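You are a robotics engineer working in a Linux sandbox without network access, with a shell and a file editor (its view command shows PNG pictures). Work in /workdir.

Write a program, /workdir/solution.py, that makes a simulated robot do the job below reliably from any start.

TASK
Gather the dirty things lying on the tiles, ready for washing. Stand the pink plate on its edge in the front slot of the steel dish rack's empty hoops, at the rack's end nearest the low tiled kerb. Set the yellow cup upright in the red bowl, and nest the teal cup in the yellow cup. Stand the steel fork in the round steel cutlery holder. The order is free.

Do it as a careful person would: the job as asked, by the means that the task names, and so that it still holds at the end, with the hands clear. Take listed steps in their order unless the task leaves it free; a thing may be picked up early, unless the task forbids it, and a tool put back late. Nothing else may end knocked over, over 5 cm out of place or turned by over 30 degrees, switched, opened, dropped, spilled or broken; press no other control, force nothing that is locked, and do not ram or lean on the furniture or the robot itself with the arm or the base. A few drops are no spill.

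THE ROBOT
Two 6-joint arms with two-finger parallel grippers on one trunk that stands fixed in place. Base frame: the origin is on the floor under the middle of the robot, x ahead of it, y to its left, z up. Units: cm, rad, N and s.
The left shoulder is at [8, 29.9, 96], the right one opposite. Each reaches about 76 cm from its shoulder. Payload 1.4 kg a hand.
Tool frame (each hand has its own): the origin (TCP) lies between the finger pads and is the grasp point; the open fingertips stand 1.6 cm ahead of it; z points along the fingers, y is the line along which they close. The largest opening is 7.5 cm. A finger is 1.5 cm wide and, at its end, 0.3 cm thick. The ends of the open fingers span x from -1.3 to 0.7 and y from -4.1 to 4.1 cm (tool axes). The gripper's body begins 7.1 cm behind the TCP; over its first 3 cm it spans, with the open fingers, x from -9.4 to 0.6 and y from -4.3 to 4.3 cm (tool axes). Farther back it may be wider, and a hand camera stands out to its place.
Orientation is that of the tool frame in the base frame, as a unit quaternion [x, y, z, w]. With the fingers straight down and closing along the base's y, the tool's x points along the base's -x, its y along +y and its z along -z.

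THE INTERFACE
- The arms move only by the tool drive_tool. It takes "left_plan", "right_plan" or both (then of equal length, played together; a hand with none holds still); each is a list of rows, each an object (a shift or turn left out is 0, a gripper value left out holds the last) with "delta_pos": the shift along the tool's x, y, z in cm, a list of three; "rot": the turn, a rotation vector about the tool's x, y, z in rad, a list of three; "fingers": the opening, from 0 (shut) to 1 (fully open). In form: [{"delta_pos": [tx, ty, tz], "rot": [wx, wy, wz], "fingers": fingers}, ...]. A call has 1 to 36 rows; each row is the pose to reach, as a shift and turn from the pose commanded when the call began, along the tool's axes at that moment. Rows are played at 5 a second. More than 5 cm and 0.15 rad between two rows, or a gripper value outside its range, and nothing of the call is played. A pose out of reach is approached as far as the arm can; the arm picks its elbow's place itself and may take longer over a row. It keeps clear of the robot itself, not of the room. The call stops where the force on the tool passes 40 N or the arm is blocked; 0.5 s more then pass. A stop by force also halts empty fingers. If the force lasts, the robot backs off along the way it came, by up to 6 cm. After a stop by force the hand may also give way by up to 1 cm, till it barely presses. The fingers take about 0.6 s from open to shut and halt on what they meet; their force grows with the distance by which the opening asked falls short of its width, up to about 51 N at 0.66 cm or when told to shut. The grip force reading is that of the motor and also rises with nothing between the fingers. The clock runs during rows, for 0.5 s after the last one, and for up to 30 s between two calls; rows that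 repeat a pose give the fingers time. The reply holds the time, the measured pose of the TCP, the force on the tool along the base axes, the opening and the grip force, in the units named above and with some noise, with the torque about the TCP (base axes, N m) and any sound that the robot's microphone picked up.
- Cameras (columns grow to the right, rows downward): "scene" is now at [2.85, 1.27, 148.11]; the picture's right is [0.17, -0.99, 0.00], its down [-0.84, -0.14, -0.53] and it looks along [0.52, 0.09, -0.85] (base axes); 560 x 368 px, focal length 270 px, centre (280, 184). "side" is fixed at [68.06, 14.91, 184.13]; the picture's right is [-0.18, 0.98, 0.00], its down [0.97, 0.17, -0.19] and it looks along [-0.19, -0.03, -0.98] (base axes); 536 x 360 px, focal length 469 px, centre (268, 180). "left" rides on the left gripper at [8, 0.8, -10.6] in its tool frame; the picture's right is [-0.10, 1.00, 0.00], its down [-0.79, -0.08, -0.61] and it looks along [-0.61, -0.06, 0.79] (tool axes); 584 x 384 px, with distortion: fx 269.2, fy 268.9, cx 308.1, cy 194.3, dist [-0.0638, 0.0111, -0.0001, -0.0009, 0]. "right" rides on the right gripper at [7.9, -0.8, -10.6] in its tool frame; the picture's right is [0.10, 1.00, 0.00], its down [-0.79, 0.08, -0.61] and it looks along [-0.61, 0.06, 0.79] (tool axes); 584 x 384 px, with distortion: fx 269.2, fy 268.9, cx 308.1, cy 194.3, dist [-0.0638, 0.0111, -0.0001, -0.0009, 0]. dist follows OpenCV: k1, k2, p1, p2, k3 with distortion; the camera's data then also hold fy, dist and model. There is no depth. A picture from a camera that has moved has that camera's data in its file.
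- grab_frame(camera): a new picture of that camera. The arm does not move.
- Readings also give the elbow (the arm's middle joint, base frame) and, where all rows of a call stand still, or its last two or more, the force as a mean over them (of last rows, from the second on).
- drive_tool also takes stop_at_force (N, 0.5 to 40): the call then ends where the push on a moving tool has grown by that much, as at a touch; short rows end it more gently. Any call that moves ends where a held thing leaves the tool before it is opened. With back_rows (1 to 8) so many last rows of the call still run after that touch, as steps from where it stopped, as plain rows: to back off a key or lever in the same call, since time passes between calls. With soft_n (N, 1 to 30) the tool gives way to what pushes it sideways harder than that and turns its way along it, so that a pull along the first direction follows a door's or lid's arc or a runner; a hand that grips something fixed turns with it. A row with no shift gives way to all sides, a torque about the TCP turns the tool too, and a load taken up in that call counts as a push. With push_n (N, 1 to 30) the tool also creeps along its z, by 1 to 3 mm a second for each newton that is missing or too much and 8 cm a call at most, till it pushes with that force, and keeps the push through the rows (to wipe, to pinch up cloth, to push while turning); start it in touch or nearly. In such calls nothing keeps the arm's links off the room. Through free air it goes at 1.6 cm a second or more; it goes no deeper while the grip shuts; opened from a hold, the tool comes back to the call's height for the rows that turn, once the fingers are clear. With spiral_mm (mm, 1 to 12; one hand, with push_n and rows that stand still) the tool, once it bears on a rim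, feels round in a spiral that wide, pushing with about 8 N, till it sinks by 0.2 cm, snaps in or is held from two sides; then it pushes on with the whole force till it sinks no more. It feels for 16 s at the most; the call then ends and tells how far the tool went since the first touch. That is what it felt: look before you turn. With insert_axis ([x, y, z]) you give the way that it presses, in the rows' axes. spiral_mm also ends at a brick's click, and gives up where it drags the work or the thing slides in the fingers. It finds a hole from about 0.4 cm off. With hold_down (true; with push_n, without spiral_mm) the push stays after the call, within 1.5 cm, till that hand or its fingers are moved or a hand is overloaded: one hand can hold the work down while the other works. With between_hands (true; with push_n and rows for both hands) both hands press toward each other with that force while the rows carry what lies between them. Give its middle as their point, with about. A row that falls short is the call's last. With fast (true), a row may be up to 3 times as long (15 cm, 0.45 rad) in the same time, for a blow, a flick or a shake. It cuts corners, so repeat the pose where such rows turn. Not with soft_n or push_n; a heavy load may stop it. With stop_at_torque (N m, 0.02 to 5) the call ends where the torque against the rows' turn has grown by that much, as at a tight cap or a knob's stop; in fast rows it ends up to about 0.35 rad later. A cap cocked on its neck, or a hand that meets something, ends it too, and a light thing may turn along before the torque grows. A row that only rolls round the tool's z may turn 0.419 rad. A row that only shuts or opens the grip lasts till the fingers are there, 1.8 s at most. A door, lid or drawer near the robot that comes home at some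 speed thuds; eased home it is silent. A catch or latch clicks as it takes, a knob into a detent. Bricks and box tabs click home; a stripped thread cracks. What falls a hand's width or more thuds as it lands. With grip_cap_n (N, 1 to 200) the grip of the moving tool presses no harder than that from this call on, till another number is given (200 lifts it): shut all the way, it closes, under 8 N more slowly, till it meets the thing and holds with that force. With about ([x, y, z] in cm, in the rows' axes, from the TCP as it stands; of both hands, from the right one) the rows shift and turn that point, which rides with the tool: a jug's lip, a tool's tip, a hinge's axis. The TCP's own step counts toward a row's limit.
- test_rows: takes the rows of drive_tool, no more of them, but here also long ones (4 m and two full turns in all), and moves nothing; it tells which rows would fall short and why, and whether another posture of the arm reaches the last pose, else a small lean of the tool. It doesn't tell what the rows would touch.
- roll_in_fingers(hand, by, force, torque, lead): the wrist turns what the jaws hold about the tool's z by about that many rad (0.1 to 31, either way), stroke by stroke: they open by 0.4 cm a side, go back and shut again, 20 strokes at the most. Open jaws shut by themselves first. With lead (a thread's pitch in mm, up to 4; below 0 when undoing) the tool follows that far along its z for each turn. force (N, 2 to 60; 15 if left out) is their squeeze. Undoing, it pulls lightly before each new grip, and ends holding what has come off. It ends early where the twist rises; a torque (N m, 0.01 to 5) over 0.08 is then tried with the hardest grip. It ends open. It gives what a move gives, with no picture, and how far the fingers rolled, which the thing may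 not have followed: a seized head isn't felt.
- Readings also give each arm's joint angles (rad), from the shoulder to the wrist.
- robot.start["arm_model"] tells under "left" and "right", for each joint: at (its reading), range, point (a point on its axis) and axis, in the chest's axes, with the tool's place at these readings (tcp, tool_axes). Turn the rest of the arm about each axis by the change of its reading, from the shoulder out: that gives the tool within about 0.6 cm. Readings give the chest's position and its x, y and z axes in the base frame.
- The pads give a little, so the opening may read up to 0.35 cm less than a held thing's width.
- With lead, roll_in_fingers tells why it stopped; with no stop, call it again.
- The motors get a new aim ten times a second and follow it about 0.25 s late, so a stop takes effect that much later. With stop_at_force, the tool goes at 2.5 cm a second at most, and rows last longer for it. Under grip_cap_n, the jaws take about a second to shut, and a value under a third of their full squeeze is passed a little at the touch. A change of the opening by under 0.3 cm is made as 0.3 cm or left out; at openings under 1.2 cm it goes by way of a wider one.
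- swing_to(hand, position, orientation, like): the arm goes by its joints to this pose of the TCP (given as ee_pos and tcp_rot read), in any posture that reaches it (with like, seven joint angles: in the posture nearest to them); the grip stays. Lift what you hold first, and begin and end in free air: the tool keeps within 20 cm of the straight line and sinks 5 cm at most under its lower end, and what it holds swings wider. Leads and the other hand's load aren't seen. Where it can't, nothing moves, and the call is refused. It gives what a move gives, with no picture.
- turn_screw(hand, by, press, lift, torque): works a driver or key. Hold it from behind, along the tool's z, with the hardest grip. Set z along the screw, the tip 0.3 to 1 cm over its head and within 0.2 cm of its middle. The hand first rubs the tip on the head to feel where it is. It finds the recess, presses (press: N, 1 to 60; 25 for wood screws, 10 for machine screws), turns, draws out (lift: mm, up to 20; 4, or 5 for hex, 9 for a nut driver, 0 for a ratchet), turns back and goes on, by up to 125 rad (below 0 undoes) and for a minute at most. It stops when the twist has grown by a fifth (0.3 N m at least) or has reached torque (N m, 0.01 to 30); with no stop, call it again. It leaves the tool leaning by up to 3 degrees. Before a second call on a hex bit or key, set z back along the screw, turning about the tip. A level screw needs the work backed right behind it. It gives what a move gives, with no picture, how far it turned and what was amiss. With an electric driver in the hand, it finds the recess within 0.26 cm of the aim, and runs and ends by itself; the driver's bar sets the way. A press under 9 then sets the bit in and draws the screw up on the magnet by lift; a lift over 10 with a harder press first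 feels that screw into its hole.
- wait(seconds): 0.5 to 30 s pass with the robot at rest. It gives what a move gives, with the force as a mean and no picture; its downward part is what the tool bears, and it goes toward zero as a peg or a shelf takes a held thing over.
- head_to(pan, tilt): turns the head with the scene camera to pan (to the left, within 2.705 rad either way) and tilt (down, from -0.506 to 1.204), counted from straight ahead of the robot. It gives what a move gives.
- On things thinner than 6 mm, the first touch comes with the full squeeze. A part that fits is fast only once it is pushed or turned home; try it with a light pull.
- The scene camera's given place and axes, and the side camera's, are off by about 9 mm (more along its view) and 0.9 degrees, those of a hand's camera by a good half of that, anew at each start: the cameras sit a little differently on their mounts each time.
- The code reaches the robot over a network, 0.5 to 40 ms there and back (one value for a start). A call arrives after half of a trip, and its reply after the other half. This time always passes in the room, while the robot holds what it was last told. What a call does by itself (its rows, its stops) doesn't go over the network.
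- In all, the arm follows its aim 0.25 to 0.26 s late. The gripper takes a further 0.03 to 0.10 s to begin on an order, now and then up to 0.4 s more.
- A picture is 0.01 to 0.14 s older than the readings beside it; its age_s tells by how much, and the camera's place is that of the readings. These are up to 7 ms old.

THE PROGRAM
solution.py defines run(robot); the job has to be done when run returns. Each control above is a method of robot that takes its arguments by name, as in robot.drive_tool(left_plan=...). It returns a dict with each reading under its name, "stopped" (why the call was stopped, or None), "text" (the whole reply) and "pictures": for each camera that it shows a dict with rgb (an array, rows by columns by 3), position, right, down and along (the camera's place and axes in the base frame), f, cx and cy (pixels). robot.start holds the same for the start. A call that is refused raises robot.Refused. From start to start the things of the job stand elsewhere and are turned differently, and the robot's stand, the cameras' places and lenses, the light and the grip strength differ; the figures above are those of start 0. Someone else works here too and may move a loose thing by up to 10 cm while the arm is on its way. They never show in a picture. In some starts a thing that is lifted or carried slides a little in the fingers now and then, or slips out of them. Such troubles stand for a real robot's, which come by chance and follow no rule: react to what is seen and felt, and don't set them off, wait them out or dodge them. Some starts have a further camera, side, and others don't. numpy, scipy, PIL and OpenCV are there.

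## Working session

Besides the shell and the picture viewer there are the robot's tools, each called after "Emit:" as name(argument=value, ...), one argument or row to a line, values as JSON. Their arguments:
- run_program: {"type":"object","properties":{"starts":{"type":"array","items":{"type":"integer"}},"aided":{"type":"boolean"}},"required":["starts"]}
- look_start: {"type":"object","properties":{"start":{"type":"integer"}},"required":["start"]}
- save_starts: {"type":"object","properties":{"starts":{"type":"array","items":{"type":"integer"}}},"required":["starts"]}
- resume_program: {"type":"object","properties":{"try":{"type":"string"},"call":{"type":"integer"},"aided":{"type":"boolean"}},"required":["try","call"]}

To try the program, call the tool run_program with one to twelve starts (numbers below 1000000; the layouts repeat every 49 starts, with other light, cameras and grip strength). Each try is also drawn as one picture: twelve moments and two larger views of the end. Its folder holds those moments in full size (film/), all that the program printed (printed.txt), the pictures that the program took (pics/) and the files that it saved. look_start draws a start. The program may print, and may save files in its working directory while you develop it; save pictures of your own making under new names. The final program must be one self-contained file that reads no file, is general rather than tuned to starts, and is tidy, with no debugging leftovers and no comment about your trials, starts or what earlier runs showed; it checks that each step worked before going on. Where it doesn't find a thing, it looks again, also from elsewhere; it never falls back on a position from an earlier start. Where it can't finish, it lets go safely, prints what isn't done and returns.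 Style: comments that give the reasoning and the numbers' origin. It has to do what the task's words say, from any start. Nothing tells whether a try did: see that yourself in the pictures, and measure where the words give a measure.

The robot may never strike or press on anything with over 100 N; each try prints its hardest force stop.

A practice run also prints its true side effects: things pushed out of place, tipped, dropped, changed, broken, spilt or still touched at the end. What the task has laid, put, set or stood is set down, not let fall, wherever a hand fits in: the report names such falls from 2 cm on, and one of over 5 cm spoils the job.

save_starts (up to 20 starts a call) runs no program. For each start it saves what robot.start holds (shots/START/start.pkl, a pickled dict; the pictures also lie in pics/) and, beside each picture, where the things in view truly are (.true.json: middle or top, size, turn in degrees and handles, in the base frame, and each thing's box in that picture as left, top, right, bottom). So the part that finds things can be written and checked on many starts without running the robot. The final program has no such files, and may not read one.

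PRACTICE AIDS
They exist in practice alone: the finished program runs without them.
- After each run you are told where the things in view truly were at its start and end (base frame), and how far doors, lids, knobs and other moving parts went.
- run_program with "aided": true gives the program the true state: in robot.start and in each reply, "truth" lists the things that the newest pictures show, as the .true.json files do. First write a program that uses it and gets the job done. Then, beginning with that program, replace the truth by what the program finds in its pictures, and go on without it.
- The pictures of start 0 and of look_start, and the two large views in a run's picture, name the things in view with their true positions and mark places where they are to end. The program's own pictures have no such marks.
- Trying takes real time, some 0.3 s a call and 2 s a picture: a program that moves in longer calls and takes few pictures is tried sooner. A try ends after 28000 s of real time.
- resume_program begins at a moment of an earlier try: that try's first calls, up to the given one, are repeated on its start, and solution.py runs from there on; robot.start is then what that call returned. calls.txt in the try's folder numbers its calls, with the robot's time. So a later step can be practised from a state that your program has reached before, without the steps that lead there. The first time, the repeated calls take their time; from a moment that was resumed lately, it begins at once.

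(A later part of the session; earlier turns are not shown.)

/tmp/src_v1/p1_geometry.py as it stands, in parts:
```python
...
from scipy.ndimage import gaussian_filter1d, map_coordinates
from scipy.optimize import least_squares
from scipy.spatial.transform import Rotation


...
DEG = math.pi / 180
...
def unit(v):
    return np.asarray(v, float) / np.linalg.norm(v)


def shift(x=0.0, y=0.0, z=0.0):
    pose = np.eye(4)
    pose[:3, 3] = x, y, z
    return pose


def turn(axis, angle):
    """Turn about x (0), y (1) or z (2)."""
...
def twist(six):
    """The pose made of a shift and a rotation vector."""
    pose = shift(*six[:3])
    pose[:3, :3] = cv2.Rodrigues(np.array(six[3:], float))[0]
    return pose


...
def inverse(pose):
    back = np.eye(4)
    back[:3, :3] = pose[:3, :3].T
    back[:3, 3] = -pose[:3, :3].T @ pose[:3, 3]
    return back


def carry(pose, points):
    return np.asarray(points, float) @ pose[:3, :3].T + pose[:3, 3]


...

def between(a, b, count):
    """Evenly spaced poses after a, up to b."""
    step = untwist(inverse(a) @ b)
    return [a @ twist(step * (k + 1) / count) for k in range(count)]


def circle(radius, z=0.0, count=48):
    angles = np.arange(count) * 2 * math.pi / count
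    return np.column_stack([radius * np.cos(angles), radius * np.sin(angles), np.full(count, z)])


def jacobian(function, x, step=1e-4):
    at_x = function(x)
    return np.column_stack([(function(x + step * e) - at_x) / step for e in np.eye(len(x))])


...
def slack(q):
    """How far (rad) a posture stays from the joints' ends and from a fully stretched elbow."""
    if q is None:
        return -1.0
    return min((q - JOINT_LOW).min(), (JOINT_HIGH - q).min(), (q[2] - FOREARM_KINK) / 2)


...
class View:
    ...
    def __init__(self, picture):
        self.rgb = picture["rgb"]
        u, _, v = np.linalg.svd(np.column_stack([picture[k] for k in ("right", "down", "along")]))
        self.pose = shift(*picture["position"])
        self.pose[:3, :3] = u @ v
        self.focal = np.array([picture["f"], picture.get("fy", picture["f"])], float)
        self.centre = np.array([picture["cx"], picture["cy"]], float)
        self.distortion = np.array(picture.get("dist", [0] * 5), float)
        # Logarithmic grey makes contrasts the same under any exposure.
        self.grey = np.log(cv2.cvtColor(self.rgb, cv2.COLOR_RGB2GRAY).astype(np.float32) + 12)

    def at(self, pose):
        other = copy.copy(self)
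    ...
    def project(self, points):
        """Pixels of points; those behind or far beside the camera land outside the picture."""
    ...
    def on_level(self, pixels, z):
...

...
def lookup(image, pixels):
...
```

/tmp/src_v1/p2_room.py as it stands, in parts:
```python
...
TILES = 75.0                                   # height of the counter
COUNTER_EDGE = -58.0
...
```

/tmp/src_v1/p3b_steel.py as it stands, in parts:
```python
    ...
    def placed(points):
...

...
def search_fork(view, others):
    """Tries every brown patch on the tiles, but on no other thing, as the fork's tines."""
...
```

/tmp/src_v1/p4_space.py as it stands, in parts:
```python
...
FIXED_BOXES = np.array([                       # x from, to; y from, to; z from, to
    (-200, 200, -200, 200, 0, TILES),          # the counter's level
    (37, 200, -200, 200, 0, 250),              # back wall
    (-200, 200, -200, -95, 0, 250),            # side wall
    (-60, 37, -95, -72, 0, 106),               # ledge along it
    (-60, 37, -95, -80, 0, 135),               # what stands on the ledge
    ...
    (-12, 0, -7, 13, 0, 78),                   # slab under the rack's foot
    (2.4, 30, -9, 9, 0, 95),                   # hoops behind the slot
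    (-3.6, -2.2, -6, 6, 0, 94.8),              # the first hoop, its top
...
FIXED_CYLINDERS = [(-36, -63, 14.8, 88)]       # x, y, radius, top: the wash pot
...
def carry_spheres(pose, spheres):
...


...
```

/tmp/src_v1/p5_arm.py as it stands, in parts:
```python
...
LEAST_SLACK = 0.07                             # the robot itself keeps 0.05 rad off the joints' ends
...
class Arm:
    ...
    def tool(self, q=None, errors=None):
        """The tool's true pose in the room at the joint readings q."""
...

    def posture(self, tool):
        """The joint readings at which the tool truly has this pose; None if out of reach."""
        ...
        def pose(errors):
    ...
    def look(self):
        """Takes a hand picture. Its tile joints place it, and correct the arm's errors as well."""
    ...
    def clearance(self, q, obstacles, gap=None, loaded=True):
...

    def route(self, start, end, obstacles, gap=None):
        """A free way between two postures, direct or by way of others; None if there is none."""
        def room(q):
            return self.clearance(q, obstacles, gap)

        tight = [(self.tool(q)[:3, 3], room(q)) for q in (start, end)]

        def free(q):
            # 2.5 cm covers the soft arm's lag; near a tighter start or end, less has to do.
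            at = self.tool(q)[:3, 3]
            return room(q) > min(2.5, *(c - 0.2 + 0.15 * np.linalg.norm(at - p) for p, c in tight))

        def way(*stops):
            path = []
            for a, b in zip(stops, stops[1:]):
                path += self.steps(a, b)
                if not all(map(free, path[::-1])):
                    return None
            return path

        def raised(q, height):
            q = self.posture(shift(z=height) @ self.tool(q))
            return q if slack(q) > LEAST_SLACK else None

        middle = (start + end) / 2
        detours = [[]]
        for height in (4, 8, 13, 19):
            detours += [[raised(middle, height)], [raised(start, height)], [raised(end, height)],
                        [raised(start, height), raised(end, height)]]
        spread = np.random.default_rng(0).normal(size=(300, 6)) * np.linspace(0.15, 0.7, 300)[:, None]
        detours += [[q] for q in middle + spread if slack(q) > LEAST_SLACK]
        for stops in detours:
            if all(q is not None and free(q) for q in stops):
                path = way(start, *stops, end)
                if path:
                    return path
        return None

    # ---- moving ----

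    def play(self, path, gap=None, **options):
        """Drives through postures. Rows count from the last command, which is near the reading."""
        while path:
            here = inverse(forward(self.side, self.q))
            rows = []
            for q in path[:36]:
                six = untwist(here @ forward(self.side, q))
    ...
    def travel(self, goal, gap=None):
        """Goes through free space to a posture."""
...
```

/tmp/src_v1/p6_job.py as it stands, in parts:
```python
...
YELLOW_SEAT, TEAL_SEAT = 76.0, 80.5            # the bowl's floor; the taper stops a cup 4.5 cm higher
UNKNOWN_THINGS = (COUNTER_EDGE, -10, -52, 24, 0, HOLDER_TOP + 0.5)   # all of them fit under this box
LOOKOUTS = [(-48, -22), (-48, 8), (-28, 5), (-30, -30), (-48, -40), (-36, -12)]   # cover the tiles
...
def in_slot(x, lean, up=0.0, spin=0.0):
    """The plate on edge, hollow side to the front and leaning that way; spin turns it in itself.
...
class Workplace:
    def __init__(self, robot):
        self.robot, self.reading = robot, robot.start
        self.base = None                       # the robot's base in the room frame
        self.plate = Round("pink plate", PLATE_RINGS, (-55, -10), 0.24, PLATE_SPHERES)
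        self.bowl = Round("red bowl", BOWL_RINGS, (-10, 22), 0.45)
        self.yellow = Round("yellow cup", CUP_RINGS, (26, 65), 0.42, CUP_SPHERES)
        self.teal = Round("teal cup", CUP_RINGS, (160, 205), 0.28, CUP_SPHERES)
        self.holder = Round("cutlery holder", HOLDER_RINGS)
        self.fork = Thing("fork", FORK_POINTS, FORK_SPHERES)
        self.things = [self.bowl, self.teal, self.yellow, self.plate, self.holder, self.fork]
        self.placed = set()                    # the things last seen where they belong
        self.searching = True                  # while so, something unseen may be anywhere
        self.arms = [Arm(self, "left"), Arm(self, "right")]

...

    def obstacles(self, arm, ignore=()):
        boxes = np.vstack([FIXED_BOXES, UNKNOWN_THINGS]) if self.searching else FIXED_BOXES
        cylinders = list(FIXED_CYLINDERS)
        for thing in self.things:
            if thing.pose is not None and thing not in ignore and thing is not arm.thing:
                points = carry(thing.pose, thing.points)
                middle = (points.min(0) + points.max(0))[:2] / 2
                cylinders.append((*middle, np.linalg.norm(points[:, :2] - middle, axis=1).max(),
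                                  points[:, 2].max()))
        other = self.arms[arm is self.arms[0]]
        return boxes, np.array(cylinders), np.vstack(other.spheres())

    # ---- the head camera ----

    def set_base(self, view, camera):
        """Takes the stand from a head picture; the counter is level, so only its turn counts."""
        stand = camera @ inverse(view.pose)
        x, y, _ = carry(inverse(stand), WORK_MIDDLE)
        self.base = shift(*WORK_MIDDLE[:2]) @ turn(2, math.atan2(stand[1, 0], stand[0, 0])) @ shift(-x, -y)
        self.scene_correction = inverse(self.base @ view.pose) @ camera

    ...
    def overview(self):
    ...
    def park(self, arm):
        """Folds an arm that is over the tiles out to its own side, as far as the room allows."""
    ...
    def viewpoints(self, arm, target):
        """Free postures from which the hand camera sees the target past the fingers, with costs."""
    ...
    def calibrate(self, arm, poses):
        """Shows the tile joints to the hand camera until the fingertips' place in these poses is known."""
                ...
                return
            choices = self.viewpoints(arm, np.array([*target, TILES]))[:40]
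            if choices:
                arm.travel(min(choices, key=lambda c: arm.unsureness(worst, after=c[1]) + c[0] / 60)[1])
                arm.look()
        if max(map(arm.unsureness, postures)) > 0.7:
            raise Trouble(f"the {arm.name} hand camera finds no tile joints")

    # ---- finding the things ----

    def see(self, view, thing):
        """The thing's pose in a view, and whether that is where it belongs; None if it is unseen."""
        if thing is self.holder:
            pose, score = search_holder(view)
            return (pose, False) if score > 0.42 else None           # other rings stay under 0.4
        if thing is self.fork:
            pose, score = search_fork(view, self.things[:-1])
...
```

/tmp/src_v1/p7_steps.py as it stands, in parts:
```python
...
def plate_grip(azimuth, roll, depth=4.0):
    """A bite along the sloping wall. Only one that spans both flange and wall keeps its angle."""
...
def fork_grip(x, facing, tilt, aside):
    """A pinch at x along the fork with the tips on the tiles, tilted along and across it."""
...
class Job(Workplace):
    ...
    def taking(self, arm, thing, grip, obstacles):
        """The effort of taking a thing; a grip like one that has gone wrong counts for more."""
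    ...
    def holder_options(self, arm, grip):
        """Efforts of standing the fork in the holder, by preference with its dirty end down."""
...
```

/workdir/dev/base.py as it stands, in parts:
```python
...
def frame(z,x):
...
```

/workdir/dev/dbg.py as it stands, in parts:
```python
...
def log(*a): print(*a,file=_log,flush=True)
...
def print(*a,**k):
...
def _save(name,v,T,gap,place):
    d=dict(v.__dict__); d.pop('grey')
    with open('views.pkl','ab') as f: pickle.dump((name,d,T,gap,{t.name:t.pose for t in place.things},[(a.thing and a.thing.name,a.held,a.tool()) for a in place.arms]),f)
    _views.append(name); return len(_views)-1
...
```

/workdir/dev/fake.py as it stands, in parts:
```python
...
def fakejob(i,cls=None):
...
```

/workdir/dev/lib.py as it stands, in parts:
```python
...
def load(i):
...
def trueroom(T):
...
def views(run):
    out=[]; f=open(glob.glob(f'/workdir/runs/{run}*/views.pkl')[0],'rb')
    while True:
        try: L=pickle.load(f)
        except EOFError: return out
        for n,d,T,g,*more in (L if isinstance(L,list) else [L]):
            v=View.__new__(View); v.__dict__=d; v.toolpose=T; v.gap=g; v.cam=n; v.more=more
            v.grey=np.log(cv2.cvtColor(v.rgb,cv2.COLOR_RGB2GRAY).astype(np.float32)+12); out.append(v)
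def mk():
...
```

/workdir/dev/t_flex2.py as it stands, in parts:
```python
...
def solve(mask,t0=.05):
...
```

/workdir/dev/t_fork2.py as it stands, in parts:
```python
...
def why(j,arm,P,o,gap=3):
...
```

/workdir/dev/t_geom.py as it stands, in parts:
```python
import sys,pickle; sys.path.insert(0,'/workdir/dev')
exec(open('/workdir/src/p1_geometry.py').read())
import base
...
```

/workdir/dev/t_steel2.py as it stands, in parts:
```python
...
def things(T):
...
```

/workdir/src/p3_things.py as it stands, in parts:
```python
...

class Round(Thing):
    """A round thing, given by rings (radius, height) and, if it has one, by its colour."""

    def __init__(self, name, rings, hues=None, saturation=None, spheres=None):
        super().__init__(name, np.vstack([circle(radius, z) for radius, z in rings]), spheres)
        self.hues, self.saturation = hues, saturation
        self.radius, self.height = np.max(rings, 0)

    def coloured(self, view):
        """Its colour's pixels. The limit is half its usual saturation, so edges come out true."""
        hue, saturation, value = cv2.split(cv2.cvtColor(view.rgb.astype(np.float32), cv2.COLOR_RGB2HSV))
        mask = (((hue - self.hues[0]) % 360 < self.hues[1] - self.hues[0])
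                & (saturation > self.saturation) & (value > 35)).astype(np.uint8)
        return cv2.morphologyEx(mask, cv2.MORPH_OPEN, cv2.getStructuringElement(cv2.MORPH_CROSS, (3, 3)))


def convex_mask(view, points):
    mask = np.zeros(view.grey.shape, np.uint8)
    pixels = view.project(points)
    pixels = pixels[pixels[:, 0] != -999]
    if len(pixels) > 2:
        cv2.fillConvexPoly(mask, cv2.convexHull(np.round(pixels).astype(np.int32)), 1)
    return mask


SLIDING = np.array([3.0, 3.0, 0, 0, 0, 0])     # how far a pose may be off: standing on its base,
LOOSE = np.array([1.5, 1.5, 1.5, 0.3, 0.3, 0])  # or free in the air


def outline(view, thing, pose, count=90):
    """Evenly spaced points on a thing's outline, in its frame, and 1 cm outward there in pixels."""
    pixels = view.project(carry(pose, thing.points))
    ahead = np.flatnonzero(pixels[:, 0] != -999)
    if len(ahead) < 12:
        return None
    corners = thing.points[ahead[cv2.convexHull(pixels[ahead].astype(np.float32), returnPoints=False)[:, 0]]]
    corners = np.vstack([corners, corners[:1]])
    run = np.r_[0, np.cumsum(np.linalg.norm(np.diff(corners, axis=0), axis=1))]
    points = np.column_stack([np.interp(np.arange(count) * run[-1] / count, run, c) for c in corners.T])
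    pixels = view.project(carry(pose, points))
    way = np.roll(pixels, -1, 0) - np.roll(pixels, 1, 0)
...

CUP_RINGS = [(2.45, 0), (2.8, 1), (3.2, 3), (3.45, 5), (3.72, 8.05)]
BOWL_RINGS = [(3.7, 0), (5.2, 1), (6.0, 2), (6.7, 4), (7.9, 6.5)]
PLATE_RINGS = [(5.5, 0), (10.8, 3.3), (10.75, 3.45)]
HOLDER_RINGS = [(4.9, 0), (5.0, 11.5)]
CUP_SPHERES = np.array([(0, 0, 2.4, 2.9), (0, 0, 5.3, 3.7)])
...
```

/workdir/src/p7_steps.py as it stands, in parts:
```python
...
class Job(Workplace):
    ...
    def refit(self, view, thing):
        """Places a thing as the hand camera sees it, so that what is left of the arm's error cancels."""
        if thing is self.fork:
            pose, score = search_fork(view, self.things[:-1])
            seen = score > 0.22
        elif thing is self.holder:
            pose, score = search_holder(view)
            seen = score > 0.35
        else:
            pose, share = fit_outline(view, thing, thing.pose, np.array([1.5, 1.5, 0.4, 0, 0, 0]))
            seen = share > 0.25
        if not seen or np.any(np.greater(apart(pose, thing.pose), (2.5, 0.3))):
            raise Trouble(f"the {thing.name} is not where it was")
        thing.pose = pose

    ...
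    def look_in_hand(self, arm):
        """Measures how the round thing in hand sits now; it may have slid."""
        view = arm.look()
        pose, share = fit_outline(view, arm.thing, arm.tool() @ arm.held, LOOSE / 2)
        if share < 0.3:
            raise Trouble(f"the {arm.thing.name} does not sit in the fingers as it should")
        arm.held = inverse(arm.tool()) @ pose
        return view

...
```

```bash
cd /workdir/dev; cat > t_pl2.py <<'EOF'
from t_fork2 import *
for i in (0,12,13,18):
  for cups in (1,0):
    j=fakejob(i)
    for a in j.arms: j.park(a)
    j.searching=False
    if cups: j.yellow.pose=shift(z=1)@j.bowl.pose; j.teal.pose=shift(z=5.5)@j.bowl.pose
    arm=j.arms[0]; o=j.obstacles(arm,(j.plate,))
    print('start',i,'cups nested' if cups else 'cups out')
    for roll in (1,-1):
        out=[]
        for a in range(40,260,15):
            g=plate_grip(a*DEG,roll*math.pi/2); hold=j.plate.pose@g.hold
            out.append(f'{a}:'+why(j,arm,shift(z=2)@hold,o)+'/'+why(j,arm,j.plate.pose@g.hover,o))
        print('  ',roll,' '.join(out))
EOF
python3 t_pl2.py
```

```text
start 0 cups nested
   1 40:q3+/far 55:q5+/q3+ 70:q5+/q5+ 85:q5-/q5+ 100:q5-/q5- 115:q3-/q5- 130:q3-/q3- 145:q3-/q2+ 160:cyl2s30:-5.6/cyl2s18:-4.7 175:cyl1s17:-3.0/cyl2s27:-2.4 190:cyl2s33:-4.2/cyl2s33:-2.4 205:cyl2s33:-2.2/cyl2s33:1.5 220:q3+/far 235:far/far 250:far/far
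   -1 40:far/far 55:q3+/far 70:box6s28:-0.4/q3+ 85:box6s28:-0.9/box6s2:1.1 100:box6s8:-1.6/own0s33:0.8 115:box6s9:-1.0/own0s33:-0.4 130:q3-/q2+ 145:q3-/q3- 160:q3-/q2+ 175:q5+/q5+ 190:q5+/q5- 205:q5-/q5- 220:q5-/q5- 235:q3+/far 250:far/far
start 0 cups out
   1 40:q3+/far 55:q5+/q3+ 70:q5+/q5+ 85:q5-/q5+ 100:q5-/q5- 115:q3-/q5- 130:q3-/q3- 145:q3-/q2+ 160:cyl1s17:-3.3/cyl1s11:-0.9 175:cyl1s17:-3.0/cyl1s11:-0.9 190:cyl1s26:-0.2/cyl1s14:0.0 205:cyl1s33:0.4/cyl1s33:4.1 220:q3+/far 235:far/far 250:far/far
   -1 40:far/far 55:q3+/far 70:box6s28:-0.4/q3+ 85:box6s28:-0.9/box6s2:1.1 100:box6s8:-1.6/own0s33:0.8 115:box6s9:-1.0/own0s33:-0.4 130:q3-/q2+ 145:q3-/q3- 160:q3-/q2+ 175:q5+/q5+ 190:q5+/q5- 205:q5-/q5- 220:q5-/q5- 235:q3+/far 250:far/far
start 12 cups nested
   1 40:far/far 55:q3+/q3+ 70:q5+/q5+ 85:q5+/q5+ 100:q5-/q5+ 115:q5-/q5- 130:q3-/q3- 145:q3-/q3- 160:q3-/q2+ 175:cyl2s29:-5.7/cyl2s16:-3.9 190:cyl1s17:-3.3/cyl2s14:-4.0 205:cyl2s32:-3.9/cyl2s33:-1.1 220:cyl2s33:-4.6/q3+ 235:far/far 250:far/far
   -1 40:far/far 55:far/far 70:box6s43:-0.3/q3+ 85:box6s28:-0.9/box6s2:1.1 100:box6s8:-1.4/own0s33:0.2 115:box6s9:-1.0/own0s33:-1.8 130:own0s30:1.0/own0s30:-2.1 145:q3-/q3- 160:q3-/q3- 175:q5+/q5+ 190:q5+/q5- 205:q5-/q5- 220:q5-/q5- 235:q5-/q3+ 250:q3+/far
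start 12 cups out
   1 40:far/far 55:q3+/q3+ 70:q5+/q5+ 85:q5+/q5+ 100:q5-/q5+ 115:q5-/q5- 130:q3-/q3- 145:q3-/q3- 160:q3-/q2+ 175:cyl1s17:-3.3/cyl1s11:-0.9 190:cyl1s17:-3.3/cyl1s10:-0.9 205:cyl1s26:-2.4/cyl1s11:-0.9 220:cyl2s20:-4.0/q3+ 235:far/far 250:far/far
   -1 40:far/far 55:far/far 70:box6s43:-0.3/q3+ 85:box6s28:-0.9/box6s2:1.1 100:box6s8:-1.4/own0s33:0.2 115:box6s9:-1.0/own0s33:-1.8 130:own0s30:1.0/own0s30:-2.1 145:q3-/q3- 160:q3-/q3- 175:q5+/q5+ 190:q5+/q5- 205:q5-/q5- 220:q5-/q5- 235:q5-/q3+ 250:q3+/far
start 13 cups nested
   1 40:q3+/far 55:q5+/q5+ 70:q5+/q5+ 85:q5-/q5- 100:q5-/q5- 115:q3-/q2+ 130:q3-/q3- 145:cyl1s19:-2.5/own0s30:-0.5 160:cyl2s30:-3.5/cyl2s19:-3.9 175:cyl2s30:-5.5/cyl2s17:-4.0 190:cyl1s26:-2.4/cyl2s32:-1.8 205:cyl2s33:-4.6/q3+ 220:far/far 235:far/far 250:far/far
   -1 40:far/far 55:q3+/far 70:box6s28:-0.7/box6s2:1.1 85:box6s7:-1.2/box6s1:1.0 100:box6s8:-1.7/box6s1:1.0 115:box6s8:-1.7/box6s3:2.1 130:q3-/q2+ 145:q3-/q3- 160:q5+/q5+ 175:q5+/q5+ 190:q5+/q5- 205:q5-/q5- 220:q5-/far 235:far/far 250:far/far
start 13 cups out
   1 40:q3+/far 55:q5+/q5+ 70:q5+/q5+ 85:q5-/q5- 100:q5-/q5- 115:q3-/q2+ 130:q3-/q3- 145:cyl1s19:-2.5/own0s30:-0.5 160:cyl1s18:-3.2/cyl1s12:-0.3 175:cyl1s17:-3.3/cyl1s11:-0.9 190:cyl1s26:-2.4/cyl1s11:-0.9 205:cyl2s43:-2.0/q3+ 220:far/far 235:far/far 250:far/far
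   -1 40:far/far 55:q3+/far 70:box6s28:-0.7/box6s2:1.1 85:box6s7:-1.2/box6s1:1.0 100:box6s8:-1.7/box6s1:1.0 115:box6s8:-1.7/box6s3:2.1 130:q3-/q2+ 145:q3-/q3- 160:q5+/q5+ 175:q5+/q5+ 190:q5+/q5- 205:q5-/q5- 220:q5-/far 235:far/far 250:far/far
start 18 cups nested
   1 40:q3+/far 55:q5+/q3+ 70:q5+/q5+ 85:q5-/q5+ 100:q5-/q5- 115:q3-/q2+ 130:q3-/q3- 145:q3-/q2+ 160:cyl2s30:-3.1/cyl2s19:-4.1 175:cyl2s30:-5.6/cyl2s23:-4.0 190:cyl1s26:-1.8/cyl2s32:-1.8 205:cyl2s33:-2.9/cyl2s33:-3.0 220:q3+/far 235:far/far 250:far/far
   -1 40:far/far 55:q3+/far 70:box6s28:-0.0/box6s4:1.3 85:box6s28:-0.9/box6s2:1.1 100:box6s8:-1.1/own0s33:-0.9 115:box6s9:-1.0/own0s33:-1.1 130:q3-/q2+ 145:q3-/q3- 160:q3-/q5+ 175:q5+/q5+ 190:q5+/q5- 205:q5-/q5- 220:q5-/q3+ 235:q3+/far 250:far/far
start 18 cups out
   1 40:q3+/far 55:q5+/q3+ 70:q5+/q5+ 85:q5-/q5+ 100:q5-/q5- 115:q3-/q2+ 130:q3-/q3- 145:q3-/q2+ 160:cyl1s19:-2.5/own0s33:-0.6 175:cyl1s23:-2.4/cyl1s12:-0.4 190:cyl1s26:-1.8/cyl1s12:-0.4 205:cyl2s43:-2.4/cyl2s19:-0.4 220:q3+/far 235:far/far 250:far/far
   -1 40:far/far 55:q3+/far 70:box6s28:-0.0/box6s4:1.3 85:box6s28:-0.9/box6s2:1.1 100:box6s8:-1.1/own0s33:-0.9 115:box6s9:-1.0/own0s33:-1.1 130:q3-/q2+ 145:q3-/q3- 160:q3-/q5+ 175:q5+/q5+ 190:q5+/q5- 205:q5-/q5- 220:q5-/q3+ 235:q3+/far 250:far/far
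```

```bash
cd /workdir/dev; cat > t_sp.py <<'EOF'
from lib import *
R={}
for i in range(40):
    s,T=load(i); W=trueroom(T)
    for n,t in T.items():
        if 'centre' in t: R.setdefault(n,[]).append(carry(W,t['centre']))
for n,r in R.items(): r=np.array(r); print(n,len(r),r.min(0),r.max(0))
s,T=load(1)
for n in ('fork','blue scouring sponge','pink plate','yellow cup','left front plate slot','spoon holder'): print(T.get(n))
print([i for i in range(40) if 'side' not in load(i)[0]['pictures']])
from fake import *
j=fakejob(3); a=j.arms[0]; o=j.obstacles(a); t0=time.time()
for _ in range(500): a.clearance(a.q,o)
print((time.time()-t0)/500)
EOF
python3 t_sp.py; grep -n "left the tool" -B2 -A2 ../runs/010_start1/calls.txt | cut -c1-300 | head -20
```

```text
pink plate 40 [-30.83   3.76  76.7 ] [-23.98   8.53  76.7 ]
yellow cup 40 [-30.18 -20.4   79.  ] [-24.38 -10.62  79.  ]
teal cup 40 [-47.1  -23.56  79.  ] [-33.83  -8.32  79.  ]
fork 40 [-55.64 -34.54  76.1 ] [-43.54  -8.21  76.1 ]
red bowl 39 [-52.5   -6.66  78.2 ] [-48.17  15.59  78.2 ]
steel spoon holder 34 [-31.   -37.14  80.8 ] [-28.98 -23.27  80.8 ]
steel wok turner 21 [-27.42 -59.31  85.1 ] [-26.49 -58.85  85.1 ]
big wash pot 21 [-36.33 -63.21  81.3 ] [-35.33 -62.58  81.3 ]
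blue scouring sponge 19 [-16.15 -31.37  75.9 ] [-15.6  -31.07  75.9 ]
small white bowl 5 [ -0.34 -25.65  92.6 ] [  0.12 -25.5   92.6 ]
mint green pan 4 [ -1.51 -24.98  88.8 ] [ -1.15 -24.9   88.8 ]
sponge 1 [-35.48  81.81  76.6 ] [-35.48  81.81  76.6 ]
blue bowl 1 [  6.11 -36.16  94.7 ] [  6.11 -36.16  94.7 ]
plaster chip 4 [-5.42 56.89 75.1 ] [-4.68 56.97 75.1 ]
old pipe offcut 2 [ -4.4 -72.6  74.8] [ -3.91 -72.6   74.8 ]
blue tap lever 4 [-45.45 -73.76 120.2 ] [-45.35 -73.65 120.2 ]
white soap tub 1 [-36.14 -92.29 107.6 ] [-36.14 -92.29 107.6 ]
{'name': 'fork', 'centre': [24.9, -14.4, 76.1], 'size': [19.5, 2.5, 2.2], 'yaw': 134.0, 'tilt': 0, 'foot_top_z': [75.0, 77.2], 'handles': [[26.8, -16.4, 75.7]]}
{'name': 'blue scouring sponge', 'centre': [62.0, -20.8, 75.9], 'corners': [[66.9, -21.6, 75.4], [64.7, -16.6, 75.4], [56.9, -20.8, 75.9], [58.8, -24.3, 75.4]], 'top_z': 77.1, 'box': [-4, 271, 54, 311]}
{'name': 'pink plate', 'centre': [49.1, 15.3, 76.7], 'size': [21.4, 20.9, 3.5], 'yaw': -1.0, 'tilt': 0, 'foot_top_z': [75.0, 78.5], 'box': [79, 125, 281, 279]}
{'name': 'yellow cup', 'centre': [49.0, -10.8, 79.0], 'size': [7.4, 7.2, 8.0], 'yaw': -73.0, 'tilt': 0, 'foot_top_z': [75.0, 83.0], 'box': [-5, 207, 34, 278]}
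{'name': 'left front plate slot', 'top': [75.4, 11.5, 84.5], 'size': [21.6, 4.8], 'yaw': -86.0}
{'name': 'spoon holder', 'top': [47.0, -23.2, 75.4], 'size': [6.6, 6.6], 'yaw': 1.0}
[]
0.00028548669815063474
```

```bash
cd /workdir; python3 - <<'EOF'
s=open('src/p1_geometry.py').read()
s=s.replace("from scipy.optimize import least_squares\n","from scipy.optimize import least_squares\nfrom scipy.sparse.csgraph import dijkstra\n")
s=s.replace("""        self.grey = np.log(cv2.cvtColor(self.rgb, cv2.COLOR_RGB2GRAY).astype(np.float32) + 12)
""","""        self.grey = np.log(cv2.cvtColor(self.rgb, cv2.COLOR_RGB2GRAY).astype(np.float32) + 12)
        self.hsv = cv2.split(cv2.cvtColor(self.rgb.astype(np.float32), cv2.COLOR_RGB2HSV))
""")
s=s.replace('''def between(a, b, count):''','''def nudge(pose, pivot, six):
    """A pose shifted and turned along the room's axes, about a point in its own frame."""
    middle = carry(pose, pivot)
    return shift(*middle) @ twist(six) @ shift(*-middle) @ pose


def between(a, b, count):''')
open('src/p1_geometry.py','w').write(s)

s=open('src/p3_things.py').read()
a=s.index('class Round'); b=s.index('CUP_RINGS = ')
s=s[:a]+'''class Round(Thing):
    """A round thing, given by rings (radius, height) and, if it has one, by its colour."""

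    def __init__(self, name, rings, hues=None, saturation=None, spheres=None):
        super().__init__(name, np.vstack([circle(radius, z) for radius, z in rings]), spheres)
        self.hues, self.saturation = hues, saturation
        self.radius, self.height = np.max(rings, 0)
        self.middle = np.array([0, 0, self.height / 2])

    def coloured(self, view):
        """Its colour's pixels. The limit is half its usual saturation, so edges come out true."""
        hue, saturation, value = view.hsv
        mask = (((hue - self.hues[0]) % 360 < self.hues[1] - self.hues[0])
                & (saturation > self.saturation) & (value > 35)).astype(np.uint8)
        return cv2.morphologyEx(mask, cv2.MORPH_OPEN, cv2.getStructuringElement(cv2.MORPH_CROSS, (3, 3)))


def convex_mask(view, points):
    mask = np.zeros(view.grey.shape, np.uint8)
    pixels = view.project(points)
    pixels = pixels[pixels[:, 0] != -999]
    if len(pixels) > 2:
        cv2.fillConvexPoly(mask, cv2.convexHull(np.round(pixels).astype(np.int32)), 1)
    return mask


# How far a pose may be off (shift and turn): on a level surface, or free in the air.
SLIDING = np.array([3.0, 3.0, 0, 0, 0, 0.5])
LOOSE = np.array([2.0, 2.0, 2.0, 0.4, 0.4, 0.4])


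def outline(view, thing, pose, count=90):
    """Evenly spaced points on a thing's outline, in its frame, and 1 cm outward there in pixels."""
    pixels = view.project(carry(pose, thing.points))
    ahead = np.flatnonzero(pixels[:, 0] != -999)
    if len(ahead) < 12:
        return None
    corners = thing.points[ahead[cv2.convexHull(pixels[ahead].astype(np.float32), returnPoints=False)[:, 0]]]
    corners = np.vstack([corners, corners[:1]])
    run = np.r_[0, np.cumsum(np.linalg.norm(np.diff(corners, axis=0), axis=1))]
    points = np.column_stack([np.interp(np.arange(count) * run[-1] / count, run, c) for c in corners.T])
    pixels = view.project(carry(pose, points))
    way = np.roll(pixels, -1, 0) - np.roll(pixels, 1, 0) + 1e-9
    scale = view.focal[0] / np.maximum(carry(inverse(view.pose) @ pose, points)[:, 2], 1)
    return points, way[:, ::-1] * (1, -1) * (scale / np.linalg.norm(way, axis=1))[:, None]


def colour_edges(colour, pixels, outward, reach):
    """How far (cm) outside each pixel the colour ends, NaN if not within reach; and where it goes on."""
    steps = np.linspace(-reach, reach, 41)
    across = lookup(colour, pixels + steps[:, None, None] * outward) - 0.5
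    falling = (across[:-1] > 0) & (across[1:] <= 0)
    last, each = 39 - falling[::-1].argmax(0), np.arange(len(pixels))
    inner, outer = across[last, each], across[last + 1, each]
    drop = np.where(falling.any(0), inner - outer, np.nan)
    return steps[last] + inner / drop * reach / 20, across[-1] > 0


def fit_outline(views, thing, pose, spread):
    """Moves a pose until the thing's outline lies on the edge of its colour in all views.

    Stretches that are hidden, or that touch something of the same colour, drop out.
    Returns the pose and the share of the outline that fits, summed over the views.
    """
    colours = [cv2.GaussianBlur(thing.coloured(view).astype(np.float32), (0, 0), 0.7) for view in views]
    x = np.zeros(6)

    def seen(view, points, x):
        return view.project(carry(nudge(pose, thing.middle, x * spread), points))

    for reach in (3.0, 3.0, 2.0, 2.0, 1.2, 1.2, 0.7, 0.7, 0.7):
        information, pull, share = np.eye(6), -x, 0.0
        for view, colour in zip(views, colours):
            found = outline(view, thing, nudge(pose, thing.middle, x * spread))
            if found is None:
                continue
            points, outward = found
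            scale = np.linalg.norm(outward, axis=1)
            miss, beyond = colour_edges(colour, seen(view, points, x), outward, reach)
            share += np.mean(np.abs(miss) < 0.12 + 1 / scale) - 0.5 * beyond.mean()
            # An edge inside the outline may be that of something in front, so it counts for less.
            weight = np.nan_to_num(1 / (1 + (miss / (np.where(miss < 0, 0.25, 0.5) * reach)) ** 2) ** 2)
            slope = jacobian(lambda x: (seen(view, points, x) * outward).sum(1) / scale ** 2, x)
            weighted = slope.T * weight / 0.3 ** 2
            information, pull = information + weighted @ slope, pull + weighted @ np.nan_to_num(miss)
        x = x + np.linalg.solve(information, pull)
    return nudge(pose, thing.middle, x * spread), share


def on_counter(point):
    """The stretch of counter in front of the rack, where the job's things can be."""
    return COUNTER_EDGE - 3 < point[0] < -9 and -52 < point[1] < 36


def colour_spots(views, thing):
    """Places on the tiles where a patch of the thing's colour shows, the largest first."""
    patches = []
    for view in views:
        _, _, stats, middles = cv2.connectedComponentsWithStats(thing.coloured(view))
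        for area, middle in zip(stats[1:, cv2.CC_STAT_AREA], middles[1:]):
            spot = view.on_level(middle, TILES + 0.6 * thing.height)[0]
            size = area * (np.linalg.norm(spot - view.pose[:3, 3]) / view.focal[0]) ** 2
            if size > 3 and on_counter(spot):
                patches.append((size, *spot[:2]))
    spots = []
    for _, *spot in sorted(patches, reverse=True):
        if all(math.dist(spot, other) > 4 for other in spots):
            spots.append(spot)
    return spots[:3]


def best_fit(views, thing, poses, spread):
    return max((fit_outline(views, thing, pose, spread) for pose in poses),
               key=lambda fit: fit[1], default=(None, 0.0))


def tumbled(thing, spot):
    """Poses to start from for a thing that may have fallen any way round."""
    ways = [(0, 0), (180, 0)] + [(tilt, yaw) for tilt in (40, 85) for yaw in range(0, 360, 45)]
    return [shift(*spot, TILES + 0.6 * thing.height) @ turn(2, yaw * DEG) @ turn(1, tilt * DEG)
            @ shift(*-thing.middle) for tilt, yaw in ways]


'''+s[b:]
s=s.replace("HOLDER_RINGS = [(4.9, 0), (5.0, 11.5)]","HOLDER_RINGS = [(4.9, 0), (4.9, 6), (4.9, 9), (5.0, 11.5)]")
open('src/p3_things.py','w').write(s)

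s=open('src/p4_space.py').read()
s=s.replace("""    (2.4, 30, -9, 9, 0, 95), ""","""    (-21, -10, -35, -27, 0, 77.1),             # scouring sponge
    (2.4, 30, -9, 9, 0, 95), """)
open('src/p4_space.py','w').write(s)

s=open('src/p5_arm.py').read()
a=s.index('    def route('); b=s.index('    # ---- moving ----')
s=s[:a]+'''    def route(self, start, end, obstacles, gap=None):
        """The shortest free way between two postures on a map of others; None if there is none."""
        tight = [(self.tool(q)[:3, 3], self.clearance(q, obstacles, gap)) for q in (start, end)]

        def free(q):
            # 2.5 cm covers the soft arm's lag; near a tighter start or end, less has to do.
            at = self.tool(q)[:3, 3]
            return self.clearance(q, obstacles, gap) > min(
                2.5, *(room - 0.2 + 0.15 * np.linalg.norm(at - point) for point, room in tight))

        if all(map(free, self.steps(start, end))):
            return self.steps(start, end)
        line = [start + (end - start) * k for k in (0, 0.25, 0.5, 0.75, 1)]
        stops = [self.posture(shift(z=up) @ self.tool(q)) for q in line for up in (2, 4, 7, 11, 16, 22)]
        stops += [self.posture(self.tool(q) @ shift(z=-back)) for q in (start, end) for back in (3, 7)]
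        random = np.random.default_rng(0)
        stops += [q + random.normal(size=6) * width for q in line for width in np.linspace(0.08, 0.7, 90)]
        stops = np.array([start, end] + [q for q in stops if slack(q) > LEAST_SLACK and free(q)])
        places = np.column_stack([[self.tool(q)[:3, 3] for q in stops], 15 * stops])
        lengths = np.linalg.norm(places[:, None] - places, axis=2) + 1
        legs = {}                              # only the legs of a shortest way get checked
        while len(legs) < 1500:
            total, before = dijkstra(lengths, indices=0, return_predecessors=True)
            if total[1] == math.inf:
                break
            path, b = [], 1
            while b:
                a = before[b]
                if (a, b) not in legs:
                    leg = self.steps(stops[a], stops[b])
                    legs[a, b] = leg if all(map(free, leg[len(leg) // 2:] + leg[:len(leg) // 2])) else None
                if legs[a, b] is None:
                    lengths[a, b] = lengths[b, a] = math.inf
                    break
                path, b = legs[a, b] + path, a
            else:
                return path
        return None

'''+s[b:]
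open('src/p5_arm.py','w').write(s)

s=open('src/p6_job.py').read()
s=s.replace("""        self.searching = True                  # while""","""        self.doubtful = set()                  # those that may have fallen over
        self.searching = True                  # while""")
a=s.index('    def obstacles('); b=s.index('    # ---- the head camera')
s=s[:a]+'''    def obstacles(self, arm, ignore=(), hollow=()):
        """Boxes, cylinders and spheres to keep clear of; the hand may reach into hollow things."""
        boxes = np.vstack([FIXED_BOXES, UNKNOWN_THINGS]) if self.searching else FIXED_BOXES
        cylinders, spheres = list(FIXED_CYLINDERS), list(self.arms[arm is self.arms[0]].spheres())
        for thing in self.things:
            if thing.pose is None or thing in ignore or thing is arm.thing:
                continue
            points = carry(thing.pose, thing.points)
            if thing is self.fork:
                spheres.append(carry_spheres(thing.pose, thing.spheres))
            elif thing in hollow:
                spheres.append(np.column_stack([points, np.full(len(points), 0.2)]))
            else:
                middle = (points.min(0) + points.max(0))[:2] / 2
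                cylinders.append((*middle, np.linalg.norm(points[:, :2] - middle, axis=1).max(),
                                  points[:, 2].max()))
        return boxes, np.array(cylinders), np.vstack(spheres)

'''+s[b:]
a=s.index('    # ---- finding the things')
s=s[:a]+'''    def look_at(self, spot, earlier=()):
        """A hand picture of a spot on the tiles, from another side than the earlier ones."""
        target = np.array([*spot, TILES + 3])

        def cost(choice):
            cost, arm, q = choice
            sight = unit((arm.tool(q) @ arm.eye)[:3, 3] - target)
            return cost + sum(10 * max(0, sight @ unit(view.pose[:3, 3] - target) - 0.7) for view in earlier)

        choices = [(cost, arm, q) for arm in self.arms for cost, q in self.viewpoints(arm, target)]
        if not choices:
            return None
        _, arm, q = min(choices, key=cost)
        self.park(self.arms[arm is self.arms[0]])
        self.calibrate(arm, [arm.tool(q)])
        arm.travel(q)
        return arm.look()

    # ---- finding the things ----

    def goal(self, thing):
        """Where a round thing belongs, if it has such a place."""
        if thing is self.plate:
            return in_slot(-0.5, 0)
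        if thing is not self.bowl and self.bowl.pose is not None:
            return shift(*self.bowl.pose[:2, 3], YELLOW_SEAT if thing is self.yellow else TEAL_SEAT)
        return None

    def in_place(self, thing):
        goal = self.goal(thing)
        if goal is None:
            return False
        off = np.abs(carry(thing.pose, thing.middle) - carry(goal, thing.middle))
        tilt = math.acos(min(1, thing.pose[:3, 2] @ goal[:3, 2]))
        return np.all(off < (2.8, 2.8, 2.2)) and tilt < (25 if thing is self.plate else 14) * DEG

    def see(self, views, thing):
        """The thing's pose if the views show it clearly enough, else None."""
        if thing is self.holder:
            pose, score = max(map(search_holder, views), key=lambda fit: fit[1])
            return pose if score > 0.42 else None                    # other rings stay under 0.4
        if thing is self.fork:
            pose, score = max((search_fork(view, self.things[:-1]) for view in views), key=lambda fit: fit[1])
            return pose if score > 0.17 else None
        goal, spots = self.goal(thing), colour_spots(views, thing)
        if thing is self.yellow and self.teal in self.placed:
            return goal                        # mostly hidden, but nothing else holds the teal cup there
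        fits = [best_fit(views, thing, [shift(*spot, TILES) for spot in spots], SLIDING)]
        if goal is not None:
            fits.append(fit_outline(views, thing, goal, LOOSE if thing is self.plate else SLIDING / 2))
        pose, share = max(fits, key=lambda fit: fit[1])
        if len(views) == 1:
            return pose if share > 0.45 and thing not in self.doubtful else None
        # One outline can be that of a standing or of a lying thing; those from several sides cannot.
        odd, odd_share = best_fit(views, thing, [p for spot in spots[:2] for p in tumbled(thing, spot)], LOOSE)
        if odd_share > max(1.2, 1.2 * share):
            return odd
        return pose if share > (1.2 if thing in self.doubtful else 0.6) else None

    def survey(self):
        """Finds all things anew: with the head, and what that leaves open with the hands."""
        self.searching = True
        for arm in self.arms:
            self.park(arm)
        views = [self.overview()]
        for thing in self.things:
            if thing is self.fork and thing in self.placed:
                continue
            pose = self.see(views[:1], thing)
            spots = [] if thing.pose is None else [thing.pose[:2, 3]]
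            spots += LOOKOUTS
            for count in range(len(spots) + 3):
                if pose is not None or not spots:
                    break
                hints = colour_spots(views, thing) if thing not in (self.holder, self.fork) else []
                view = self.look_at(hints[0] if hints and count < 3 else spots.pop(0), views)
                if view is not None:
                    views.append(view)
                    pose = self.see(views, thing)
            thing.pose = pose
            self.placed.discard(thing)
            if pose is not None and thing not in (self.holder, self.fork) and self.in_place(thing):
                self.placed.add(thing)
        self.doubtful.clear()
        for arm in self.arms:
            self.park(arm)
        self.searching = False
'''
open('src/p6_job.py','w').write(s)

s=open('src/p7_steps.py').read()
s=s.replace("fit_outline(view, thing, thing.pose","fit_outline([view], thing, thing.pose").replace("fit_outline(view, arm.thing","fit_outline([view], arm.thing")
open('src/p7_steps.py','w').write(s)
EOF
cd dev; sed -i 's/v.grey=np.log(cv2.cvtColor(v.rgb,cv2.COLOR_RGB2GRAY).astype(np.float32)+12);/v.grey=np.log(cv2.cvtColor(v.rgb,cv2.COLOR_RGB2GRAY).astype(np.float32)+12); v.hsv=cv2.split(cv2.cvtColor(v.rgb.astype(np.float32),cv2.COLOR_RGB2HSV));/' lib.py; sed -i "s/d.pop('grey')/d.pop('grey'); d.pop('hsv')/" dbg.py
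cat > t_f18.py <<'EOF'
from t_fork2 import *
for i in [int(a) for a in sys.argv[1:]]:
    j=fakejob(i)
    for a in j.arms: j.park(a)
    j.searching=False; j.yellow.pose=shift(z=1)@j.bowl.pose; j.teal.pose=shift(z=5.5)@j.bowl.pose; j.plate.pose=in_slot(-.5,0)
    print('start',i,'shoulders',[carry(j.base,(6,30*s,96)).round() for s in (1,-1)],'holder',j.holder.pose[:2,3].round(),'fork',j.fork.pose[:2,3].round(),round(math.atan2(j.fork.pose[1,0],j.fork.pose[0,0])/DEG))
    for arm in j.arms:
        o=j.obstacles(arm,(j.fork,))
        for facing in (1,-1):
            out=[]
            for x,tilt in itertools.product((-4.5,0.5),(-30,-15,0,15,30)):
                g=fork_grip(x,facing,tilt*DEG,0); e,ins=min(j.holder_options(arm,g),key=lambda o:o[0])
                out.append(f'{x}/{tilt}: {min(j.taking(arm,j.fork,fork_grip(x,facing,tilt*DEG,a*DEG),o) for a in (0,-20,20)):.1f}+{e:.1f}{"t" if ins[2,0]<0 else "h"}')
            print('  ',arm.name,facing,' '.join(out))
EOF
OMP_NUM_THREADS=1 python3 t_f18.py 18 10 12 34 36 39 7
```

```text
start 18 shoulders [array([-55.,  34.,  96.]), array([-102.,   -3.,   96.])] holder [-30. -25.] fork [-52. -22.] 114
   left 1 -4.5/-30: 1.3+infh -4.5/-15: inf+1.9t -4.5/0: inf+1.0t -4.5/15: inf+1.4t -4.5/30: inf+0.8t 0.5/-30: 1.0+infh 0.5/-15: 1.4+inft 0.5/0: inf+inft 0.5/15: inf+218.5t 0.5/30: inf+inft
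   left -1 -4.5/-30: inf+infh -4.5/-15: inf+inft -4.5/0: inf+inft -4.5/15: inf+inft -4.5/30: inf+24.3t 0.5/-30: inf+infh 0.5/-15: inf+inft 0.5/0: inf+6.2h 0.5/15: inf+inft 0.5/30: inf+inft
   right 1 -4.5/-30: 1.1+infh -4.5/-15: 1.4+inft -4.5/0: inf+inft -4.5/15: inf+3.4t -4.5/30: inf+1.0t 0.5/-30: 1.0+infh 0.5/-15: 1.2+inft 0.5/0: 1.5+inft 0.5/15: inf+inft 0.5/30: inf+inft
   right -1 -4.5/-30: inf+infh -4.5/-15: inf+inft -4.5/0: inf+inft -4.5/15: inf+inft -4.5/30: inf+inft 0.5/-30: inf+infh 0.5/-15: inf+inft 0.5/0: inf+inft 0.5/15: inf+inft 0.5/30: inf+inft
start 10 shoulders [array([-63.,  34.,  96.]), array([-105.,   -9.,   96.])] holder [-31. -25.] fork [-53.  -8.] -89
   left 1 -4.5/-30: inf+infh -4.5/-15: inf+2.0t -4.5/0: inf+1.1t -4.5/15: inf+1.4t -4.5/30: inf+0.8t 0.5/-30: inf+infh 0.5/-15: inf+inft 0.5/0: inf+inft 0.5/15: inf+206.9t 0.5/30: inf+inft
   left -1 -4.5/-30: inf+infh -4.5/-15: 1.9+inft -4.5/0: 0.9+inft -4.5/15: 3.2+inft -4.5/30: inf+inft 0.5/-30: inf+infh 0.5/-15: inf+inft 0.5/0: 1.0+6.7h 0.5/15: 1.1+inft 0.5/30: inf+inft
   right 1 -4.5/-30: 1.6+infh -4.5/-15: 1.3+inft -4.5/0: 1.3+inft -4.5/15: 11.5+4.4t -4.5/30: inf+1.0t 0.5/-30: 1.6+infh 0.5/-15: 1.3+inft 0.5/0: 1.3+inft 0.5/15: 1.3+inft 0.5/30: 2.3+inft
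   right -1 -4.5/-30: 1.4+infh -4.5/-15: 1.3+inft -4.5/0: 1.3+inft -4.5/15: 3.3+inft -4.5/30: inf+inft 0.5/-30: 1.4+infh 0.5/-15: 1.3+inft 0.5/0: 1.3+inft 0.5/15: 1.4+inft 0.5/30: inf+inft
start 12 shoulders [array([-63.,  28.,  96.]), array([-106.,  -15.,   96.])] holder [-30. -25.] fork [-47. -32.] 165
   left 1 -4.5/-30: 1.9+infh -4.5/-15: inf+1.9t -4.5/0: inf+1.0t -4.5/15: inf+1.2t -4.5/30: inf+0.9t 0.5/-30: 1.4+infh 0.5/-15: 20.7+inft 0.5/0: inf+inft 0.5/15: inf+229.2t 0.5/30: inf+inft
   left -1 -4.5/-30: inf+infh -4.5/-15: inf+inft -4.5/0: inf+inft -4.5/15: inf+inft -4.5/30: inf+2.8t 0.5/-30: 2.7+infh 0.5/-15: inf+5.4h 0.5/0: inf+6.0h 0.5/15: inf+inft 0.5/30: inf+inft
   right 1 -4.5/-30: inf+infh -4.5/-15: inf+inft -4.5/0: inf+inft -4.5/15: inf+4.0t -4.5/30: inf+1.0t 0.5/-30: 1.4+infh 0.5/-15: inf+inft 0.5/0: inf+inft 0.5/15: inf+inft 0.5/30: inf+inft
   right -1 -4.5/-30: inf+infh -4.5/-15: inf+inft -4.5/0: inf+inft -4.5/15: inf+inft -4.5/30: inf+inft 0.5/-30: inf+infh 0.5/-15: inf+inft 0.5/0: inf+inft 0.5/15: inf+inft 0.5/30: inf+inft
start 34 shoulders [array([-107.,   25.,   96.]), array([-67., -20.,  96.])] holder [-30. -36.] fork [-53. -30.] -79
   left 1 -4.5/-30: inf+infh -4.5/-15: inf+inft -4.5/0: inf+inft -4.5/15: inf+inft -4.5/30: inf+inft 0.5/-30: inf+infh 0.5/-15: inf+inft 0.5/0: inf+inft 0.5/15: inf+inft 0.5/30: inf+inft
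   left -1 -4.5/-30: inf+infh -4.5/-15: inf+inft -4.5/0: inf+inft -4.5/15: inf+inft -4.5/30: inf+inft 0.5/-30: inf+infh 0.5/-15: inf+inft 0.5/0: inf+inft 0.5/15: inf+inft 0.5/30: inf+inft
   right 1 -4.5/-30: inf+infh -4.5/-15: inf+2.1t -4.5/0: inf+1.0t -4.5/15: inf+0.9t -4.5/30: inf+0.9t 0.5/-30: inf+16.9h 0.5/-15: inf+inft 0.5/0: inf+inft 0.5/15: inf+1162.1t 0.5/30: inf+1.6t
   right -1 -4.5/-30: inf+infh -4.5/-15: inf+inft -4.5/0: inf+inft -4.5/15: inf+inft -4.5/30: inf+1.8t 0.5/-30: 3.3+3.0h 0.5/-15: inf+2.5h 0.5/0: inf+6.0h 0.5/15: inf+inft 0.5/30: inf+87.1t
start 36 shoulders [array([-69.,  22.,  96.]), array([-68., -37.,  96.])] holder [-30. -30.] fork [-48. -34.] -11
   left 1 -4.5/-30: inf+infh -4.5/-15: inf+2.0t -4.5/0: inf+1.0t -4.5/15: inf+1.4t -4.5/30: inf+0.8t 0.5/-30: inf+infh 0.5/-15: inf+inft 0.5/0: inf+inft 0.5/15: inf+208.4t 0.5/30: inf+inft
   left -1 -4.5/-30: inf+infh -4.5/-15: inf+inft -4.5/0: inf+inft -4.5/15: inf+inft -4.5/30: inf+inft 0.5/-30: inf+infh 0.5/-15: inf+inft 0.5/0: inf+6.5h 0.5/15: inf+inft 0.5/30: inf+inft
   right 1 -4.5/-30: inf+infh -4.5/-15: inf+2.2t -4.5/0: inf+1.1t -4.5/15: inf+0.9t -4.5/30: inf+0.9t 0.5/-30: inf+15.2h 0.5/-15: inf+inft 0.5/0: inf+inft 0.5/15: inf+405.8t 0.5/30: inf+1.6t
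   right -1 -4.5/-30: 2.0+infh -4.5/-15: inf+inft -4.5/0: inf+inft -4.5/15: inf+19.4t -4.5/30: inf+1.7t 0.5/-30: 2.8+3.0h 0.5/-15: 1.3+2.5h 0.5/0: inf+6.0h 0.5/15: inf+inft 0.5/30: inf+635.5t
start 39 shoulders [array([-73.,  22.,  96.]), array([-66., -37.,  96.])] holder [-30. -29.] fork [-53. -24.] 86
   left 1 -4.5/-30: 3.0+infh -4.5/-15: inf+2.0t -4.5/0: inf+1.1t -4.5/15: inf+1.4t -4.5/30: inf+0.8t 0.5/-30: 1.3+infh 0.5/-15: inf+inft 0.5/0: inf+inft 0.5/15: inf+206.9t 0.5/30: inf+inft
   left -1 -4.5/-30: inf+infh -4.5/-15: inf+inft -4.5/0: inf+inft -4.5/15: inf+inft -4.5/30: inf+inft 0.5/-30: inf+infh 0.5/-15: inf+inft 0.5/0: inf+6.7h 0.5/15: inf+inft 0.5/30: inf+inft
   right 1 -4.5/-30: inf+infh -4.5/-15: inf+2.2t -4.5/0: inf+1.1t -4.5/15: inf+0.9t -4.5/30: inf+0.9t 0.5/-30: inf+15.3h 0.5/-15: inf+inft 0.5/0: inf+inft 0.5/15: inf+444.6t 0.5/30: inf+1.6t
   right -1 -4.5/-30: 2.9+infh -4.5/-15: 2.6+inft -4.5/0: 2.6+inft -4.5/15: 3.5+22.7t -4.5/30: inf+1.7t 0.5/-30: 1.6+3.0h 0.5/-15: 1.4+2.5h 0.5/0: 1.8+6.0h 0.5/15: 3.5+inft 0.5/30: inf+14.9t
start 7 shoulders [array([-73.,  25.,  96.]), array([-71., -35.,  96.])] holder [-31. -25.] fork [-54. -23.] 68
   left 1 -4.5/-30: inf+infh -4.5/-15: inf+1.9t -4.5/0: inf+1.0t -4.5/15: inf+1.4t -4.5/30: inf+0.8t 0.5/-30: 1.2+infh 0.5/-15: 8.0+inft 0.5/0: inf+inft 0.5/15: inf+210.6t 0.5/30: inf+inft
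   left -1 -4.5/-30: inf+infh -4.5/-15: inf+inft -4.5/0: inf+inft -4.5/15: inf+inft -4.5/30: inf+inft 0.5/-30: inf+infh 0.5/-15: inf+inft 0.5/0: inf+6.5h 0.5/15: inf+inft 0.5/30: inf+inft
   right 1 -4.5/-30: inf+infh -4.5/-15: inf+2.1t -4.5/0: inf+1.0t -4.5/15: inf+0.9t -4.5/30: inf+0.9t 0.5/-30: inf+15.4h 0.5/-15: inf+inft 0.5/0: inf+inft 0.5/15: inf+326.0t 0.5/30: inf+1.6t
   right -1 -4.5/-30: 1.0+infh -4.5/-15: 1.3+inft -4.5/0: 1.2+inft -4.5/15: 10.8+110.1t -4.5/30: inf+1.7t 0.5/-30: 1.1+3.0h 0.5/-15: 1.0+2.5h 0.5/0: 1.2+6.0h 0.5/15: 2.1+inft 0.5/30: inf+15.8t
```

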